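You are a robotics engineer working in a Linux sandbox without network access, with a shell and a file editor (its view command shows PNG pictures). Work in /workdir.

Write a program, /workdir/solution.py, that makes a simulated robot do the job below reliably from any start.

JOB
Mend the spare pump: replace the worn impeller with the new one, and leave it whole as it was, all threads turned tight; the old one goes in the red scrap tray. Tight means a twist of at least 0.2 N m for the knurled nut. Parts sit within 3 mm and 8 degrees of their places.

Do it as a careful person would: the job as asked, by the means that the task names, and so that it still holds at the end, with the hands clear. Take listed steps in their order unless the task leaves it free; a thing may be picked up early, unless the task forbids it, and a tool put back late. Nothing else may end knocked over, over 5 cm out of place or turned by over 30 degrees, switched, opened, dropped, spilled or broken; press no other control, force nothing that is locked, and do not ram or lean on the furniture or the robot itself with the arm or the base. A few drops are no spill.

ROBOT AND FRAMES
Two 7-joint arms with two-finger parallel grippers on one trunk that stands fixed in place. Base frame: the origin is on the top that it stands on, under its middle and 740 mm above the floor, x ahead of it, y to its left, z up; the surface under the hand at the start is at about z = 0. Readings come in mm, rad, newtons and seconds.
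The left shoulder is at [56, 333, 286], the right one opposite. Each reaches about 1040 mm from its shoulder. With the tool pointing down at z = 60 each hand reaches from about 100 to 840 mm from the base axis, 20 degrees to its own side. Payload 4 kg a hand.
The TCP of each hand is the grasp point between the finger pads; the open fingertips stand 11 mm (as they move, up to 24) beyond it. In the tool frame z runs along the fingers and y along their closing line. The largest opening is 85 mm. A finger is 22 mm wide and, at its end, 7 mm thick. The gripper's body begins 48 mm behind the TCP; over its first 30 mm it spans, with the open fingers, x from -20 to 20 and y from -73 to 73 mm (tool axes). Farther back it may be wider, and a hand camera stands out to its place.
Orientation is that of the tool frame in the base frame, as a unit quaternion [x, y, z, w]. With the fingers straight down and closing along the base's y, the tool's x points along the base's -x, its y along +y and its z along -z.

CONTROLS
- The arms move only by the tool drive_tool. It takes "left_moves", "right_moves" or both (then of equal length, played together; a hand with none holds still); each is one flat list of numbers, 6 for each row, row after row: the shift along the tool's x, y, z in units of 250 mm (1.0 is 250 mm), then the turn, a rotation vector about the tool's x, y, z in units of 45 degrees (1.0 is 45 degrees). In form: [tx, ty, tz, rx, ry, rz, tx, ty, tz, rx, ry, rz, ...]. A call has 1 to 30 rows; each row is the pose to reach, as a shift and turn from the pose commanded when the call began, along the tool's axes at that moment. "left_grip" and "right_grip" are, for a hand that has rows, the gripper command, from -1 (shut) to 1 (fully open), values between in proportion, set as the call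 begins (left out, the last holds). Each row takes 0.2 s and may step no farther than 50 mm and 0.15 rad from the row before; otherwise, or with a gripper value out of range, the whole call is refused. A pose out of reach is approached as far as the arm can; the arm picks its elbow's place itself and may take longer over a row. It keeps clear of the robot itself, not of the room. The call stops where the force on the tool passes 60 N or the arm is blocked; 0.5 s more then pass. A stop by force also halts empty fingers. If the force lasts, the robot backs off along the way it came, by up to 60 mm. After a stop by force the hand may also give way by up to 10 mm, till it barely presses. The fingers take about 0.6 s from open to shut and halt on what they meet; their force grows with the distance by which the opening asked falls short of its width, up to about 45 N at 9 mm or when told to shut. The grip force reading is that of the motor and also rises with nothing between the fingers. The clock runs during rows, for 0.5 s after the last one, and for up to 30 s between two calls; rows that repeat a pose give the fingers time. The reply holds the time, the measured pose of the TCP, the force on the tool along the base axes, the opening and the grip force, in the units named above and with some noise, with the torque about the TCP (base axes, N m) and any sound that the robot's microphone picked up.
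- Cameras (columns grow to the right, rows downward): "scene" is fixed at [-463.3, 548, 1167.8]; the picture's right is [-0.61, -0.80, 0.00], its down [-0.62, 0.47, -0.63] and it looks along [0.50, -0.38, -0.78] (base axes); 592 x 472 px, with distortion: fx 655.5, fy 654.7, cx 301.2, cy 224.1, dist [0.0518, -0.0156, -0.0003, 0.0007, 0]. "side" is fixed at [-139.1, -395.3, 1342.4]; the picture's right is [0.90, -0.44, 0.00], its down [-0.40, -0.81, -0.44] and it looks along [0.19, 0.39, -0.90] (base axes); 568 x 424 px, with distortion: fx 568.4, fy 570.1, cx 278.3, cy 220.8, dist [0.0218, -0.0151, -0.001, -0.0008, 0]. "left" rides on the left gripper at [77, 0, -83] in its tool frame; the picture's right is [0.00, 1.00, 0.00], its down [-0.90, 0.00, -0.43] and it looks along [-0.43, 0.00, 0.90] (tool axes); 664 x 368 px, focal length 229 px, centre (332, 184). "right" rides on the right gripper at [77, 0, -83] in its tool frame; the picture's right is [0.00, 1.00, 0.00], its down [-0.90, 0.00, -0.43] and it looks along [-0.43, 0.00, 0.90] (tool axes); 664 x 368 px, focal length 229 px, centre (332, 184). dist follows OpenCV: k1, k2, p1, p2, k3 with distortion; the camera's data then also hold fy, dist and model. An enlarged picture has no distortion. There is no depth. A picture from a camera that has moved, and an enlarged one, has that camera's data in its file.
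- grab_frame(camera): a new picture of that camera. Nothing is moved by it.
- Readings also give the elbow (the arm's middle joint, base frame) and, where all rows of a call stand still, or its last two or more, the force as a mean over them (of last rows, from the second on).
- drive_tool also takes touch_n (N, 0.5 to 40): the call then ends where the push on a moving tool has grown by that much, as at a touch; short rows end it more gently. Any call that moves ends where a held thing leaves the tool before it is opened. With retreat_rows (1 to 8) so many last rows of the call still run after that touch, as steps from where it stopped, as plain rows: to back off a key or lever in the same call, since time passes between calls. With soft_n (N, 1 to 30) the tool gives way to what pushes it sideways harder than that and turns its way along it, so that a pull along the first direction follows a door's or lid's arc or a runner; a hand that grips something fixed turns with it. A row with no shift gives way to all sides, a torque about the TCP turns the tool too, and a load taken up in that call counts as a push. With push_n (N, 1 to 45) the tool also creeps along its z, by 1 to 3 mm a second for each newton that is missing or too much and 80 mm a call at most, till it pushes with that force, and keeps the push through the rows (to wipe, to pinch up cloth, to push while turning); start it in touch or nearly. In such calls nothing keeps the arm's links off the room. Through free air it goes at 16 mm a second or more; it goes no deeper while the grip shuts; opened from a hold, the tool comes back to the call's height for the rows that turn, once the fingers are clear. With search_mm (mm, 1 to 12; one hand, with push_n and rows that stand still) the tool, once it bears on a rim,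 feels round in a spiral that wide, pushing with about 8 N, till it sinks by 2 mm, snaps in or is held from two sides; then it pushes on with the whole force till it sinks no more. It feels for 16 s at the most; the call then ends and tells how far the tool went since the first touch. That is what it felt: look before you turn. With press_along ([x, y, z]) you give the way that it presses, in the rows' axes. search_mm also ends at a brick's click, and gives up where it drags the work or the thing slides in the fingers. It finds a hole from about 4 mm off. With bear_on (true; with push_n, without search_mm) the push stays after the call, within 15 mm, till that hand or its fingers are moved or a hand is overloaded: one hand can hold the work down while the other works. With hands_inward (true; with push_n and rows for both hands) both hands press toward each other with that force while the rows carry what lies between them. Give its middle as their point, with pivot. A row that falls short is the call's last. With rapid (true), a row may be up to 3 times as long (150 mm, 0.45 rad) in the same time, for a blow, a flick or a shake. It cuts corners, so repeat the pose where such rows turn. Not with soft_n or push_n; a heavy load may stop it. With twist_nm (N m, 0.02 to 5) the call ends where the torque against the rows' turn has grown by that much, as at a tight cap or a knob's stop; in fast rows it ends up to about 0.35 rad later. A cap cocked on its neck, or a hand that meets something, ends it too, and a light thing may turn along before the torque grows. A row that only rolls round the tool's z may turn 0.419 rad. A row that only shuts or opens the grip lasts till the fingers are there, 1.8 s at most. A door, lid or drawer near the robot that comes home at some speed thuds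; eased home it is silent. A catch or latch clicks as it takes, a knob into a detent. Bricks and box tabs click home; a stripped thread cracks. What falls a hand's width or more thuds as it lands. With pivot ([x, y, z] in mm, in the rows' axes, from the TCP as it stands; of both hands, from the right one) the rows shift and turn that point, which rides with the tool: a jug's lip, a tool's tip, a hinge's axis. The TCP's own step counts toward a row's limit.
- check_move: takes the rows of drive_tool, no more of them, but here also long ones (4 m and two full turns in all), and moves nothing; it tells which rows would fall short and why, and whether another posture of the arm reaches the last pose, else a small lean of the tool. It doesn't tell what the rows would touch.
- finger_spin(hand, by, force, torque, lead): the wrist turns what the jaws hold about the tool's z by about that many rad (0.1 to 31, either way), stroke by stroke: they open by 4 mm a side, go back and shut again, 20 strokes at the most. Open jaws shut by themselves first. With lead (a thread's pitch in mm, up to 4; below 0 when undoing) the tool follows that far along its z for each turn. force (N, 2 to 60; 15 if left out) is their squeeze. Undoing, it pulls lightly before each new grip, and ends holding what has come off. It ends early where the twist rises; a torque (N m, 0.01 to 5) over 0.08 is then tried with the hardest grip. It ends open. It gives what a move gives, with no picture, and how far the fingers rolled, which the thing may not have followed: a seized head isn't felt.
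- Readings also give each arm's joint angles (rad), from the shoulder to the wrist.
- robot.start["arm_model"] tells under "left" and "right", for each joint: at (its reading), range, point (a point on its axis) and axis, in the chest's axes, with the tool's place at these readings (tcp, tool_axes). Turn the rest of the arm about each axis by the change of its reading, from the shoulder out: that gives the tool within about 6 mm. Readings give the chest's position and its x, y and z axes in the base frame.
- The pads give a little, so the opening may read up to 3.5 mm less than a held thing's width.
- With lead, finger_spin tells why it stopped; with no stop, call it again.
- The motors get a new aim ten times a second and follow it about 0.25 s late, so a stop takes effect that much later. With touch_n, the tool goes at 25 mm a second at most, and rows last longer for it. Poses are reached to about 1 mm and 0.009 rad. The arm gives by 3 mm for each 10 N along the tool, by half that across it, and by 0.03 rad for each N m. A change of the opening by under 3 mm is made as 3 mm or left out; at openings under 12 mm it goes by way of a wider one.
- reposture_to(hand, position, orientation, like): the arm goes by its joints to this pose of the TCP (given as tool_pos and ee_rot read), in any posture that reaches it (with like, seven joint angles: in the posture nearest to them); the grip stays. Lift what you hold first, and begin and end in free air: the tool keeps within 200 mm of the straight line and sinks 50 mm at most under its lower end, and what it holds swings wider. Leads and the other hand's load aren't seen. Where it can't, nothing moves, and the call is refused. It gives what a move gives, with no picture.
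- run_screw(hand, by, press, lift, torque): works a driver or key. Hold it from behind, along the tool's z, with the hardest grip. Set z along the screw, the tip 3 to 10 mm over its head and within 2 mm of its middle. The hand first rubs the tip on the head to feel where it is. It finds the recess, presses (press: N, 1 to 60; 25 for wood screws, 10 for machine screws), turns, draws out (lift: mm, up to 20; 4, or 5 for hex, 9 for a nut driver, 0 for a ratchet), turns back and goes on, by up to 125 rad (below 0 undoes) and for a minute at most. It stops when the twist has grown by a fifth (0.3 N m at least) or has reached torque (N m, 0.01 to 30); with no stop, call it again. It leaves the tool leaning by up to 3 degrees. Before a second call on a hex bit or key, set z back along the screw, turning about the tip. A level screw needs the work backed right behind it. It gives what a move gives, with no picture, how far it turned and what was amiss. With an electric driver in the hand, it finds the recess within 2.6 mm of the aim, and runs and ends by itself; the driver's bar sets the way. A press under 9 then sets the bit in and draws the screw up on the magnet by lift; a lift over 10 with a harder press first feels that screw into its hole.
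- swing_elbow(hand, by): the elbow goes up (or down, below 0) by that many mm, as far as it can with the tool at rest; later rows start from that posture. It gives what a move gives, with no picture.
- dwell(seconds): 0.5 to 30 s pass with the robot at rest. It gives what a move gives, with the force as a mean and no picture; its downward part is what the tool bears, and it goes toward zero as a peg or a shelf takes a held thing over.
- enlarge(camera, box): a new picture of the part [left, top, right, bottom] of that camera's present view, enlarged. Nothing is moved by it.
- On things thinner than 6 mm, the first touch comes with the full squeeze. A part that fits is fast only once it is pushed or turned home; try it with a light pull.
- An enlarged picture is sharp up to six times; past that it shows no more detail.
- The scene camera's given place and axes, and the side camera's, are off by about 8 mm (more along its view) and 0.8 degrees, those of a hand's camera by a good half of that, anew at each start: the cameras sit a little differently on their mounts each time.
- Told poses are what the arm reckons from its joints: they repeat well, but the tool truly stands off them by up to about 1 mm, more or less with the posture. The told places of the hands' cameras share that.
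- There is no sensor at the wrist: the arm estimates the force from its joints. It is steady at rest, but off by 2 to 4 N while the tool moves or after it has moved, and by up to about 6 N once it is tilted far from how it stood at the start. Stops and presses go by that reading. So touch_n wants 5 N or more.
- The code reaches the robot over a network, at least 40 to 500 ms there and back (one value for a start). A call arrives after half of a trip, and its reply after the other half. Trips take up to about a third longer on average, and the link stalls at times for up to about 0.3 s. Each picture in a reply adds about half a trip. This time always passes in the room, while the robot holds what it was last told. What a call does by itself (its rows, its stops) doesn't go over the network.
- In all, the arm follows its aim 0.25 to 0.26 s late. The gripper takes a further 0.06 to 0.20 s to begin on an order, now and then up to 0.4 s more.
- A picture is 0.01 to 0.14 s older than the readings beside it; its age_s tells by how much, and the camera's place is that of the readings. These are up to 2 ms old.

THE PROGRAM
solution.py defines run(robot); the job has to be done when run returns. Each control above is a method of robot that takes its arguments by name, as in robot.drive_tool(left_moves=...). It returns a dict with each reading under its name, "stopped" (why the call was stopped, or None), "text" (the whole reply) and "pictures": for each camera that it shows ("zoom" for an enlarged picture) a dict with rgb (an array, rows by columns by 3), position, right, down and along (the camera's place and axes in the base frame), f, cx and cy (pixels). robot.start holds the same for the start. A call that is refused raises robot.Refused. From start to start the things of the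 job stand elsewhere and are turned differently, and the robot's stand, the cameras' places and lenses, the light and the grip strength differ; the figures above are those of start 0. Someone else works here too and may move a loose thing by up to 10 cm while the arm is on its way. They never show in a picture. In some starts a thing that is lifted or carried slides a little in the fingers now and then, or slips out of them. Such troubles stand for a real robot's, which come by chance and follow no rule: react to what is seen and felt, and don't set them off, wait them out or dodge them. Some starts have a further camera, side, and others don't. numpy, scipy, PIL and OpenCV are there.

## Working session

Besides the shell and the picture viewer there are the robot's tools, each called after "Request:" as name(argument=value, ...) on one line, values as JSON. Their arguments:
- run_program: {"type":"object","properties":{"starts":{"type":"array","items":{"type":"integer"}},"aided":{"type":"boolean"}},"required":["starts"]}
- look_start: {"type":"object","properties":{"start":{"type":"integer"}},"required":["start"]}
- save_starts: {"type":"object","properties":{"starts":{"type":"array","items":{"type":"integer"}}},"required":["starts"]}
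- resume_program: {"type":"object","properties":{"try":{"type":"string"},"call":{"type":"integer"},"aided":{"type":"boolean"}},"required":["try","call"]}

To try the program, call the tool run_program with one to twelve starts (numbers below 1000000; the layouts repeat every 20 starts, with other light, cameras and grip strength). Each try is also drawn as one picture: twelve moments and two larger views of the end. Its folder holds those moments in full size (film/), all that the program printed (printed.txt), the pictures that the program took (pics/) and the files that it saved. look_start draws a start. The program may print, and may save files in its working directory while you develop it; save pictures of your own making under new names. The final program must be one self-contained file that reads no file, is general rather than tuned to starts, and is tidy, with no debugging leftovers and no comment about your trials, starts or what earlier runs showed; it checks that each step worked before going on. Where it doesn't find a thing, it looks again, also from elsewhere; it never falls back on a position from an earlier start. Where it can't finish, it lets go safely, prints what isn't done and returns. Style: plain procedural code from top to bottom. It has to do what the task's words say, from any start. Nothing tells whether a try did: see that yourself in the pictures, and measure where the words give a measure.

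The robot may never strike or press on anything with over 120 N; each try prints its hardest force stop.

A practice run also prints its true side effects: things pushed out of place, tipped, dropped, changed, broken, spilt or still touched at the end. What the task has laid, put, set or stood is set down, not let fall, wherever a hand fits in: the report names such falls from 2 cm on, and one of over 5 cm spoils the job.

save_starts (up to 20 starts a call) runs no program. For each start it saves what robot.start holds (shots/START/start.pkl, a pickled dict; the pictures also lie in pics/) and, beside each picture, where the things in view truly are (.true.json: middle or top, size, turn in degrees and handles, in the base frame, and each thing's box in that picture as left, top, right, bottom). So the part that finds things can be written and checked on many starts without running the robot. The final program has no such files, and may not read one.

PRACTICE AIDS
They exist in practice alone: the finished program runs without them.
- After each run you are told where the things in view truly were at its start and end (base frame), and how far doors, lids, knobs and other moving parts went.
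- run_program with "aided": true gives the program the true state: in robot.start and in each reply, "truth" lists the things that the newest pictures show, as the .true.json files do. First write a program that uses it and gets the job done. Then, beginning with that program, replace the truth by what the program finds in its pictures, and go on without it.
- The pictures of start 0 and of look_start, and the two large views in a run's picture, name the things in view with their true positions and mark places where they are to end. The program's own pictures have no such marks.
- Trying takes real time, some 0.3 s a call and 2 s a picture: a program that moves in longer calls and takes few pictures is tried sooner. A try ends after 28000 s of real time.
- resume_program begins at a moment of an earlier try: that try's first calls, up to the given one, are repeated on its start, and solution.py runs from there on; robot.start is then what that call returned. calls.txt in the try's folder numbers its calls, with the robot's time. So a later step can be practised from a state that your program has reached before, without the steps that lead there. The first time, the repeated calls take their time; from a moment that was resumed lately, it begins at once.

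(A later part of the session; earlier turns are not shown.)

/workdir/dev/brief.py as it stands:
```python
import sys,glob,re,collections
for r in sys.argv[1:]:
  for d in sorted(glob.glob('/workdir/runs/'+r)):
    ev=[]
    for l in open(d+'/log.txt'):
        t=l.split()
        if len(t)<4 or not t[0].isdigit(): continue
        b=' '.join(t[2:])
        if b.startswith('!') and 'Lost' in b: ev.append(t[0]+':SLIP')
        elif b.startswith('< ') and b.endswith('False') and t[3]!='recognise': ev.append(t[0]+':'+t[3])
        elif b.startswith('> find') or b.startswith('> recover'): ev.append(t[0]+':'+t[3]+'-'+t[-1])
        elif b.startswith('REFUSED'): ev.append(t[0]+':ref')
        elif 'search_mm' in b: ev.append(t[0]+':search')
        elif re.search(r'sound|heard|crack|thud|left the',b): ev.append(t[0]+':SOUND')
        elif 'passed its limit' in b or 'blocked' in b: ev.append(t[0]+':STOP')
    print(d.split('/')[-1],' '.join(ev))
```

```bash
cd /workdir; sed -n 1000,1460p dev/core.py
```

```text
    part.misses.append(arm.yaw)
    if pose is None:
        if in_pump(part) and len(part.misses) % 3:
            return False
        raise Lost(f'the {part.name} is not where it was')
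    part.pose, p = pose, grip_point(shape, pose, arm.yaw, lean)
    settle(arm, [*p[:2], carry_height(shape, pose)], within=1.5)
    pose = measure(arm, shape, pose) if go(arm, p, touch_n=10) else None
    if pose is None and shape.tilt and arm.p[2] < p[2] + 8:
        pose = part.pose
    if pose is not None:
        part.pose = pose
        settle(arm, grip_point(shape, pose, arm.yaw, lean), within=0.6)
        set_fingers(arm, 0)
        note_offset(arm, pose)
        arm.load = part if holds(arm, part) else None
        if arm.load and (on_stud(job, part) or go_to_height(arm, arm.p[2] + 20, touch_n=18)):
            part.misses = []
            return True
        set_fingers(arm, shape.opening)
    go_to_height(arm, carry_height(shape, part.pose))
    return False


def note_offset(arm, pose):
    yaw = measured_yaw(arm)
    arm.offset = np.array([*((pose[:3] - measured(arm)[0]) @ spun(yaw)), pose[3] - yaw])


def load_pose(arm):
    yaw = measured_yaw(arm)
    return np.array([*(measured(arm)[0] + spun(yaw) @ arm.offset[:3]), arm.offset[3] + yaw])


def look_at_load(arm):
    """Measure how the part sits in the fingers now. Its size and its place in the picture
    together tell whether it has slid along them."""
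    shape, guess = arm.load.shape, load_pose(arm)
    view = look(arm, guess, shape.radius + 8, shape.height)
    pose, score = fit(view, shape, guess, 8, 0.25, free_height=True)
    for slide in (5, 10):
        slid = fit(view, shape, guess - [0, 0, slide, 0], 8, 0.25, free_height=True)
        pose, score = slid if slid[1] > score + 0.15 else (pose, score)
    ray = pose[:3] + [0, 0, shape.height] - view.at
    by_size = pose[2] - guess[2]
    by_place = by_size + ray[2] * ((guess - pose)[:2] @ ray[:2]) / (ray[:2] @ ray[:2])
    rise = (by_size - SIZE_BIAS + by_place) / 2
    if score > GOOD_FIT and 2.6 < abs(rise) < 15:
        guess[2] += rise
    pose, score = fit(view, shape, guess, 8, 0.25)
    if score > GOOD_FIT:
        note_offset(arm, pose)


def tcp_for(arm, pose, z):
    """Where the TCP goes to bring the held part over the pose, with its underside at z."""
    return np.array([*pose[:2], z]) - spun(arm.yaw) @ arm.offset[:3]


def lower(arm, pose, near):
    """Bring the held part down till it touches, slowly from the height near on. Gives its height."""
    if go(arm, tcp_for(arm, pose, near), touch_n=10):
        go(arm, tcp_for(arm, pose, pose[2] - 5), step=2.0, touch_n=6)
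    if load_pose(arm)[2] > pose[2] + 2.5:
        look_at_load(arm)
    return load_pose(arm)[2]


def let_go(arm):
    part = arm.load
    part.pose = load_pose(arm)
    set_fingers(arm, part.shape.opening)
    go_to_height(arm, CARRY_Z)


def set_down(job, arm, place):
    """Stand the held part on the bench or in the tray."""
    part = arm.load
    if not hover(job, arm, part, place, arm.lean):
        raise Trouble(f'the {arm.name} hand has no way to put the {part.name} down')
    look_at_load(arm)
    if abs(lower(arm, place, place[2] + 10) - place[2]) > 4.5:
        go_to_height(arm, CARRY_Z)
        return False
    let_go(arm)
    part.pose[2] = place[2]
    return True


def put_aside(job, arm, place=None, grips=None):
    """Stand the held part at the place, or else at a free one that these grips reach."""
    part = arm.load
    for _ in range(4):
        if place is None:
            place = free_place(job, part, grips or [(arm, arm.lean)])
        if set_down(job, arm, place):
            return
        job.bare[apart(MAP, place) < part.shape.radius] = False
        update_clearance(job)
        place = None
    raise Trouble(f'the {part.name} could not be put down')


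def best_lane(job, part, arm, points, lean):
    """The room for a hand that leans this far over the points, and the yaw at which it has most."""
    yaws, rooms = np.arange(16) * np.pi / 8, []
    lengths = np.arange(60, 360, 50) if lean > 0.6 else np.array([60] if lean > -0.4 else [-60, -110])
    for yaw in yaws:
        back = np.array([*heading(yaw), 0])
        wrist = points + back * (WRIST_TO_TCP + FINGERTIP) * np.sin(lean)
        distance = apart(wrist, arm.foot)
        handy = (distance > 240) & (distance < 620) & ((wrist[..., :2] - arm.foot) @ heading(yaw) < 0.2 * distance)
        lane = points[..., None, :] + lengths[:, None] * back
        gaps = np.min([clearance(job, lane), room(job, lane, but=[part]), robot_room(job, lane)], axis=(0, -1))
        rooms.append(handy * np.minimum(gaps, clearance(job, wrist)))
    return np.max(rooms, axis=0), yaws[np.argmax(rooms, axis=0)]


def rise_upright(arm, z):
    go_to_height(arm, z)
    arm.lean = 0.0
    go(arm, arm.p)


def set_down_leaning(job, arm, place, lean):
    """Bring the held part down on the bench with the hand leaning this far, and draw the hand back."""
    part = arm.load
    rise_upright(arm, carry_height(part.shape, part.pose))
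    travel(job, arm, [*place[:2], arm.p[2]], best_lane(job, part, arm, place[:3], lean)[1])
    arm.lean = lean
    along = tool_axes(arm.yaw, lean)[:, 2]
    behind = place[:3] - 15 * along
    if go(arm, behind + [0, 0, 100], touch_n=20) and go(arm, behind + [0, 0, part.shape.height + 10], touch_n=12):
        go(arm, behind, step=2.0, touch_n=7)
    part.pose = place
    set_fingers(arm, part.shape.opening)
    go(arm, arm.p - 45 * along, touch_n=15)
    rise_upright(arm, CARRY_Z)


def turn_up(job, part):
    """Grip a tipped part across its tilt and stand it on the bench, by up to a quarter turn nearer
    to upright. An upturned plate would fall back from that: it is set down as it is and taken
    again with the hand leaning the other way. A hand without room for the quarter turn comes
    from the other side, turns the part less, and leaves it where both hands reach."""
    tilt = part.shape.tilt
    forward = [TIP_LEAN] + [LEAST_LEAN] * (part.kind is PLATE and tilt > 3) + [min(TIP_LEAN + tilt, MOST_LEAN)]
    backward = [-TIP_LEAN, max(-TIP_LEAN - tilt, LEAST_LEAN)]
    for leans, (arm, _) in product((forward, backward), grips_at(job, part.shape, part.pose, upright=True)):
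        lanes = np.min([best_lane(job, part, arm, MAP, lean)[0] for lean in leans[1:]], axis=0)
        takers = job.arms if leans is backward and tilt > 1 else [arm]
        try:
            place = free_place(job, part, [(taker, 0.0) for taker in takers], lanes > 55)
            grip(job, arm, part, leans[0])
        except Barred:
            continue
        if arm.load and len(leans) == 3:
            set_down_leaning(job, arm, place, leans[0])
            grip(job, arm, part, leans[1], [best_lane(job, part, arm, place[:3], leans[1])[1]])
        if arm.load:
            set_down_leaning(job, arm, place, leans[-1])
        return
    raise Trouble(f'the {part.name} lies tipped where no hand can turn it up')


def recover(job, part, reason):
    """Find a lost part again and stand it upright."""
    print(f'Searching, since {reason}.')
    for _ in range(10):
        for arm in job.arms:
            if not arm.parked:
                set_fingers(arm, part.shape.opening)
        locate(job, part)
        if not part.shape.tilt:
            return
        with suppress(Lost):
            turn_up(job, part)
    raise Trouble(f'the {part.name} could not be stood upright')


def pick_up(job, part, goal, upright):
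    """Grip the part with a hand that also reaches the goal, handing it over by way of the bench
    if need be. Gives that arm."""
    barred = []
    for _ in range(10):
        here = [(arm, lean) for arm, lean in grips_at(job, part.shape, part.pose, in_pump(part))
                if (arm.name, lean) not in barred]
        there = grips_at(job, part.shape, goal, upright)
        if not here or not there:
            raise Trouble(f'the {part.name} or its place is out of reach')
        both = [pair for pair in here if any(pair[0] is arm and pair[1] == lean for arm, lean in there)]
        arm, lean = (both or here)[0]
        place = None if both else free_place(job, part, [here[0], there[0]])
        try:
            grip(job, arm, part, lean)
        except Barred:
            barred.append((arm.name, lean))
        if arm.load and both:
            return arm
        if arm.load:
            put_aside(job, arm, place, [here[0], there[0]])
            barred = []
    raise Trouble(f'the {part.name} could not be picked up')


def take_off(job, part):
    """Take a part off the pump and stand it on the bench."""
    for _ in range(9):
        if not in_pump(part):
            part.place = None
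            return
        grips = grips_at(job, part.shape, part.pose, upright=True)[:1]
        if not grips:
            raise Trouble(f'the {part.name} is out of reach')
        arm = grips[0][0]
        if (part.place is None or not reaches(arm, part.place, part.shape.hold - 15)
                or room(job, part.place, but=[part]) < part.shape.radius + 10):
            part.place = free_place(job, part, grips)
        try:
            if grip(job, arm, part, 0.0):
                if on_stud(job, part):
                    unscrew(arm, part)
                put_aside(job, arm, part.place)
        except Lost as lost:
            recover(job, part, lost)
    raise Trouble(f'the {part.name} could not be taken off')


def lay_in_tray(job, arm):
    """Carry the held part over the tray, following that if it has been moved, and set it down there."""
    tray, floor = job.tray, np.array([0, 0, TRAY_FLOOR, 0])
    for _ in range(3):
        before = tray.pose
        hover(job, arm, arm.load, before + floor, arm.lean)
        if not recognise(job, arm, tray, look(arm), before, 120):
            return False
        if apart(before, tray.pose) < 30:
            return set_down(job, arm, (before + tray.pose) / 2 + floor)
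    return False


def scrap(job, part):
    """Lay a part in the tray."""
    for _ in range(8):
        try:
            arm = pick_up(job, part, job.tray.pose + [0, 0, TRAY_FLOOR, 0], upright=False)
            laid = lay_in_tray(job, arm) and measure(arm, part.shape, part.pose) is not None
            if arm.load:
                put_aside(job, arm)
            find(job, job.tray)
            if laid and outside(part.pose, TRAY, job.tray.pose) < 8 - part.shape.radius:
                return
        except Lost as lost:
            recover(job, part, lost)
    raise Trouble(f'the {part.name} could not be laid in the tray')


def insert(job, arm, part):
    """Lower the held part into its place in the pump. False if it doesn't go home."""
    shape, goal = part.shape, home(arm.pump, part)
    goal[2] += THREAD * (shape is NUT)
    yaws = None
    if shape is not NUT:
        yaws = goal[3] - arm.offset[3] + (shape.period or 0.5) * np.array([0, 1, -1, 2])
    if shape is IMPELLER:
        yaws = sorted(yaws, key=lambda yaw: abs(wrap(yaw - easy_yaw(arm, goal))))
    if not hover(job, arm, part, goal, yaws=yaws):
        return False
    for _ in range(3):
        look_at_load(arm)
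        go(arm, tcp_for(arm, goal, shape.entry + 6), touch_n=10)
        look_at_load(arm)
        turn = wrap(goal[3] - load_pose(arm)[3], shape.period) if shape.period else 0.0
        if abs(turn) > 0.005:
            go(arm, arm.p, arm.yaw + turn)
        settle(arm, tcp_for(arm, goal, shape.entry))
        if lower(arm, goal, shape.entry - 1) > goal[2] + 2.5:
            drive(arm, np.zeros(3), np.zeros(3), 3, push_n=10, search_mm=4)
        if load_pose(arm)[2] < goal[2] + 2.5:
            return True
        if not go_to_height(arm, CARRY_Z, touch_n=12) and shape is NUT:
            return True  # its thread has caught
    return False


def put_in(job, part):
    """Fetch a part from the bench and put it in its place in the pump; gives the arm that did it."""
    for _ in range(8):
        try:
            arm = pick_up(job, part, home(job.pump.pose, part), upright=True)
            if not insert(job, arm, part):
                put_aside(job, arm)
                continue
            let_go(arm)
            goal = home(arm.pump, part)
            pose = measure(arm, part.shape, part.pose, free_height=True)
            if pose is not None and apart(pose, goal) < 2.5:
                return arm
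        except Lost as lost:
            recover(job, part, lost)
    raise Trouble(f'the {part.name} could not be put in')


# ---------------------------------------------------------------- the nuts

def stroke_ends(arm):
    """The yaws between which the hand can turn here."""
    turns = np.array([2.5, 2.0, 1.5, 1.0, 0.5])
    return [arm.yaw + next((turn for turn in sign * turns if can_move(arm, (0, 0, 0), turn)), 0) for sign in (-1, 1)]


def regrip(arm, nut, yaw, z):
    """Turn the open hand back and take the nut again, its underside being at z."""
    roll(arm, yaw)
    settle(arm, np.array([*nut.pose[:2], z + NUT.hold]), within=0.8)
    set_fingers(arm, 0)
    if not holds(arm, nut):
        raise Lost('the nut is not on its stud')


def unscrew(arm, nut):
    """Turn the gripped nut stroke by stroke till it follows a light pull."""
    low, high = stroke_ends(arm)
    middle, turned = arm.yaw, 0.0
    while turned < 80 and high - low > 0.9:
        rise = (high - arm.yaw) / (2 * np.pi) * PITCH
        turned += max(roll(arm, high, rise), 0.5)
        if turned > 25:
            before, z = arm.p[2], measured(arm)[0][2]
            go_to_height(arm, before + 4, step=2.0)
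            if measured(arm)[0][2] - z > 2.8:
                arm.load = nut
                note_offset(arm, np.array([*measured(arm)[0] - [0, 0, NUT.hold], 0]))
                go_to_height(arm, CARRY_Z)
                roll(arm, middle)
                return
            go_to_height(arm, before)
        set_fingers(arm, NUT.opening)
        regrip(arm, nut, low, NUT.seat + min(turned / (2 * np.pi) * PITCH, THREAD))
    raise Trouble('a nut does not come off')


def screw_down(arm, nut):
    """Turn a nut down its thread, then on till it meets the twist with three fresh grips in a row.
    False if it isn't down and tight then."""
    nut.pose = home(arm.pump, nut)
    settle(arm, np.array([*nut.pose[:2], CARRY_Z]), within=1.5)
    if not go(arm, nut.pose[:3] + [0, 0, THREAD + NUT.hold], touch_n=10):
        return False
    low, high = stroke_ends(arm)
    whole, turned, firm = 2 * np.pi * THREAD / PITCH, 0.0, 0
    for _ in range(40):
        seated = turned > whole
        start, end = (low + high) / 2 + np.array([0.7, -0.5]) if seated else (high, low)
        regrip(arm, nut, start, NUT.seat + THREAD * max(1 - turned / whole, 0))
        turned -= roll(arm, end, (end - start) / whole * THREAD, twist_nm=TIGHT if seated else 0.45)
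        firm = firm + 1 if seated and arm.reply['stopped'] else 0
        if firm:  # a stop backs off a little
            roll(arm, arm.yaw - 0.35)
        set_fingers(arm, NUT.opening)
        if firm == 3 or turned > whole + 20:
            break
    go_to_height(arm, CARRY_Z)
    pose = measure(arm, NUT, nut.pose, free_height=True)
    return firm == 3 and pose is not None and pose[2] < NUT.seat + 3.5


def fasten(job, nut):
    """Put a nut on its stud and tighten it; one that jams or doesn't take is put on afresh."""
    for _ in range(3):
        arm = put_in(job, nut)
        try:
            if screw_down(arm, nut):
                return
        except Lost as lost:
            recover(job, nut, lost)
        take_off(job, nut)
    raise Trouble('a nut could not be turned tight')


# ---------------------------------------------------------------- the job

def make_job(robot):
    """A thing's shape is its kind as it lies now; its place is the spot kept for it on the bench;
    misses are the yaws of the grips that failed in a row."""
    def thing(name, shape, colour=None, stud=None):
        return Record(name=name, kind=shape, shape=shape, colour=colour, stud=stud, pose=None, place=None, misses=[])

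    job = Record(robot=robot, arms=[make_arm(robot, name) for name in ('left', 'right')],
                 pump=thing('pump', PUMP), tray=thing('scrap tray', TRAY),
                 cover=thing('pump cover', COVER, GREY), plate=thing('wear plate', PLATE, WHITE),
                 worn=thing('worn impeller', IMPELLER, BROWN), new=thing('new impeller', IMPELLER, BRASS),
                 nuts=[thing('knurled nut', NUT, BRASS, k) for k in range(3)],
                 bare=np.zeros(MAP.shape[:2], bool), checked=np.zeros(MAP.shape[:2], bool),
                 clearance=np.zeros(MAP.shape[:2]))
    job.parts = [job.cover, job.plate, job.worn, job.new] + job.nuts
    job.things = [job.pump, job.tray] + job.parts
    return job


def mend(job, to_do):
    locate_work(job)
    for part in job.nuts + [job.cover, job.plate]:
        take_off(job, part)
    to_do.pop(0)
    scrap(job, job.worn)
    to_do.pop(0)
    put_in(job, job.new)
    to_do.pop(0)
    put_in(job, job.plate)
    put_in(job, job.cover)
    to_do.pop(0)
    for nut in job.nuts:
        fasten(job, nut)
    to_do.pop(0)


def clear_hands(job):
    """Set down whatever is still held, at a free place or else where it is, and take the hands away."""
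    for arm in job.arms:
        if arm.load:
            with suppress(Trouble, job.robot.Refused):
                put_aside(job, arm)
        try:
            if arm.load:
                with suppress(Lost):
                    go_to_height(arm, FINGERTIP, touch_n=8)
            if not arm.parked:
                set_fingers(arm, min(reading(arm, 'grip_width') + 16, 85))
                park(arm)
        except (Trouble, job.robot.Refused) as trouble:
            print(f'The {arm.name} hand could not be cleared: {trouble}')


def run(robot):
    job = make_job(robot)
    to_do = ['open the pump', 'scrap the worn impeller', 'put in the new impeller',
             'put back the wear plate and the cover', 'tighten the nuts']
    try:
        mend(job, to_do)
    except (Trouble, robot.Refused) as trouble:
        print(f'Stopped: {trouble}')
    clear_hands(job)
    print('Not done: ' + '; '.join(to_do) if to_do else 'The pump is mended.')
```

```bash
cd /workdir; python3 dev/brief.py '051_*'; cat runs/051_start194/printed.txt | head -40; cat runs/051_start192/printed.txt | head -40; cat dev/hooks.py
```

```text
051_start186 25:find-impeller 73:find-tray 349:find-tray
051_start188 27:find-impeller 75:find-tray 379:find-tray 556:SOUND 556:SLIP 556:recover-nut
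051_start192 35:ref 53:find-tray 226:SOUND 226:SLIP 226:recover-nut 230:ref 230:ref 230:ref 230:ref 233:ref 233:ref 233:ref 233:ref 236:ref 236:ref 236:ref 236:ref 236:ref 245:ref 245:ref 245:ref 245:ref 245:ref 245:ref 245:ref 245:ref 248:ref 248:ref 248:ref 248:ref 248:ref 248:ref 248:ref 248:ref 248:ref 248:ref 248:ref 248:ref 248:ref 250:ref 250:ref 250:ref 250:ref 250:ref 250:ref 250:ref 250:ref 250:ref
051_start194 25:find-impeller 73:find-tray 350:find-tray 618:search 629:STOP 642:search 670:grip 674:grip 678:SLIP 678:SLIP 678:recover-nut 719:grip 758:grip 804:grip 843:grip 882:grip 921:grip 960:grip 1004:grip 1029:grip 1068:grip
Searching, since the knurled nut is not where it was.
Stopped: the knurled nut could not be stood upright
Not done: tighten the nuts
calls 1072 clock 2929.1
Searching, since the knurled nut slipped out of the fingers.
Stopped: the knurled nut lies tipped where no hand can turn it up
Not done: open the pump; scrap the worn impeller; put in the new impeller; put back the wear plate and the cover; tighten the nuts
calls 253 clock 575.2


# ======================= development hooks (not part of the final program)
import pickle as _pk, traceback as _tb, copy as _cp
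np.set_printoptions(precision=1, suppress=True, linewidth=250, floatmode='fixed')
_D = Record(n=0, truth=[], fits=[], log=open('log.txt', 'w'), depth=0, clock=0, job=None)
def _log(*a):
    print('%4d %6.1f' % (_D.n, _D.clock), ' ' * _D.depth, *a, file=_D.log, flush=True)
def _fmt(p):
    return 'None' if p is None else '[%.1f %.1f %.1f %.1f]' % (*p[:3], np.degrees(wrap(p[3])) if len(p) > 3 else 0)
class _Proxy:
    def __init__(s, r): s._r = r; s.start = r.start; s.Refused = r.Refused
    def __getattr__(s, name):
        def call(**kw):
            _D.n += 1
            try: rep = getattr(s._r, name)(**kw)
            except s._r.Refused as e:
                _D.n -= 1
                _log('REFUSED', name, str(e)[:200], {k: v for k, v in kw.items() if k in ('hand', 'position')}); raise
            _D.clock = rep.get('clock', _D.clock)
            if rep.get('truth'): _D.truth = rep['truth']
            if name == 'check_move':
                if 'every row is in reach' not in rep['text']: _log('check', rep['text'][:220])
            elif name not in ('enlarge', 'grab_frame'):
                h = kw.get('hand') or ('left' if 'left_moves' in kw else 'right')
                R = Rotation.from_quat(rep[h + '_ee_rot']).as_matrix(); j = rep[h + '_joint angles']
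                opt = {k: (round(v, 2) if isinstance(v, float) else v) for k, v in kw.items() if not k.endswith('moves') and k not in ('hand', 'position', 'orientation', 'like')}
                mv = kw.get(h + '_moves')
                extra = {k[:60]: str(v)[:110] for k, v in rep.items() if not k.startswith(('left_', 'right_', 'chest', 'left joints', 'right joints', 'stopped in')) and k not in ('text', 'truth', 'pictures', 'clock', 'stopped')}
                _log('.', h[0], name[:5], (np.r_[np.array(mv[-6:-3]) * 250, mv[-1] * 45] if mv else ''), opt or '', '->', np.array(rep[h + '_tool_pos']), 'y%.1f' % np.degrees(np.arctan2(-R[0, 1], R[1, 1])), 'F', np.array(rep[h + '_ft_force']), 'T%.2f' % rep[h + '_wrist_torque'][2], 'w%.1f' % rep[h + '_grip_width'], 'j%.1f/%.1f' % (j[2], j[6]), (rep['stopped'] or '')[:110], extra or '')
            return rep
        return call
def _nm(shape): return {56: 'nut', 48: 'cover', 44: 'plate', 32: 'impeller', 0: 'pump'}[getattr(shape, 'seat', 0)]
def _true(shape, pose):
    best = None
    for t in _D.truth:
        if _nm(shape).replace('pump', 'plate') in t['name'] and 'centre' in t:
            c = np.array([*t['centre'][:2], t['foot_top_z'][0], np.radians(t['yaw'] + 90)])
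            if shape is COVER: c[:2] += 10 * heading(c[3])
            if best is None or apart(c, pose) < apart(best[0], pose): best = (c, t.get('tilt'))
    return best
_fit = fit
def fit(view, shape, guess, reach, turn=np.pi, free_height=False):
    pose, score = _fit(view, shape, guess, reach, turn, free_height)
    t = _true(shape, pose); e = ''
    if t:
        d = pose - t[0]; d[3] = wrap(d[3], shape.period) if shape.period else 0
        e = 'err %s tilt %s' % (_fmt(d), t[1])
    _log('fit', _nm(shape) + ('/%.1f' % shape.tilt if getattr(shape, 'tilt', 0) else ''), 'guess', _fmt(guess), '->', _fmt(pose), 'score %.2f' % score, 'z' * free_height, e)
    arm = min(_D.job.arms, key=lambda a: np.linalg.norm(measured(a)[0] - view.tool[0]))
    _D.fits.append(dict(n=_D.n, shape=_nm(shape).upper(), model=shape, guess=guess.copy(), reach=reach, turn=turn, free=free_height, pose=pose.copy(), score=score, truth=t, tool=view.tool, opening=view.opening, mount=arm.mount.copy(), wood=arm.wood, held=arm.load is not None))
    return pose, score
_inspect, _search = best_match, search
def search(views, shapes, guess, reach, turn=np.pi, heights=(0,), count=1):
    if len(views) > 1 or len(shapes) > 1: _D.last = dict(views=[{k: v for k, v in vars(w).items() if k != 'tone'} for w in views], guess=guess, reach=reach, heights=heights)
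    return _search(views, shapes, guess, reach, turn, heights, count)
def best_match(job, part, p, reach, heights, z):
    import time; t0 = time.process_time(); _D.last = None
    r = _inspect(job, part, p, reach, heights, z)
    t = r[1] and _true(part.kind, r[2])
    _log('inspect', part.name, np.array(p[:2]), len(heights), '-> %.2f' % r[0], r[1] and '%.1f' % r[1].tilt, _fmt(r[2]), 'true', t and _fmt(t[0]), t and t[1], '%.0fs' % (time.process_time() - t0))
    if _D.last: _pk.dump(dict(_D.last, part=[i for i, q in enumerate(job.parts) if q is part][0], poses=[q.pose for q in job.parts], pump=job.pump.pose, truth=_D.truth, wood=[a.wood for a in job.arms]), open('insp_%04d.pkl' % _D.n, 'wb'))
    return r
def _load(path, robot):
    st = _pk.load(open(path, 'rb')); global make_arm
    def make_arm(robot, name):
        a = Record(**[x for x in st['arms'] if x['name'] == name][0]); a.robot = robot; a.load = None; a.reply = robot.start
        resync(a); a.parked = a.p[2] > 460; a.lean = 0.0
        return a
    job = _make_job(robot); job.bare, job.clearance, job.checked = st['bare'], st['clearance'], st['checked']
    for t, p, q in zip(job.things, st['poses'], st['places']): t.pose, t.place = p, q
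    _D.job = job; return job
def _traced(name):
    f = globals()[name]
    def g(*a, **k):
        _log('>', name, *[x.name if hasattr(x, 'name') else _fmt(x) if isinstance(x, np.ndarray) and x.ndim == 1 and len(x) > 2 else x if isinstance(x, (float, int)) else '' for x in a])
        _D.depth += 1
        try: r = f(*a, **k)
        except Exception as e:
            _log('!', name, repr(e)[:150]); raise
        finally: _D.depth -= 1
        if r is not None: _log('<', name, r.name if hasattr(r, 'name') else _fmt(r) if isinstance(r, np.ndarray) else r)
        if name == 'calibrate': _log('mount', a[1].mount[:3], np.degrees(a[1].mount[3:]), 'pump', _fmt(a[1].pump))
        if name == 'look_at_load': _log('offset', _fmt(a[0].offset))
        if name in ('locate_work', 'take_off', 'scrap', 'put_in', 'fasten'): _save(name)
        return r
    globals()[name] = g
def _save(tag):
    j = _D.job
    _pk.dump(_D.fits, open('fits.pkl', 'wb'))
    st = dict(n=_D.n, bare=j.bare, clearance=j.clearance, checked=j.checked, poses=[t.pose for t in j.things], places=[t.place for t in j.things],
              arms=[{k: v for k, v in vars(a).items() if k not in ('robot', 'load')} for a in j.arms])
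    _pk.dump(st, open('state_%04d_%s.pkl' % (_D.n, tag), 'wb'))
for _n in 'locate_work calibrate find recognise free_place grip look_at_load set_down recover pick_up take_off scrap insert put_in unscrew screw_down fasten see_tray lower lay_in_tray locate turn_up'.split():
    if _n in globals(): _traced(_n)
_make_job = make_job
def make_job(robot):
    _D.job = _make_job(robot); return _D.job
_run = run
def run(robot):
    try: _run(_Proxy(robot))
    except Exception:
        _log(_tb.format_exc()); print(_tb.format_exc()[-160:])
    finally:
        if _D.job: _save('end')
        print('calls', _D.n, 'clock', _D.clock)
```

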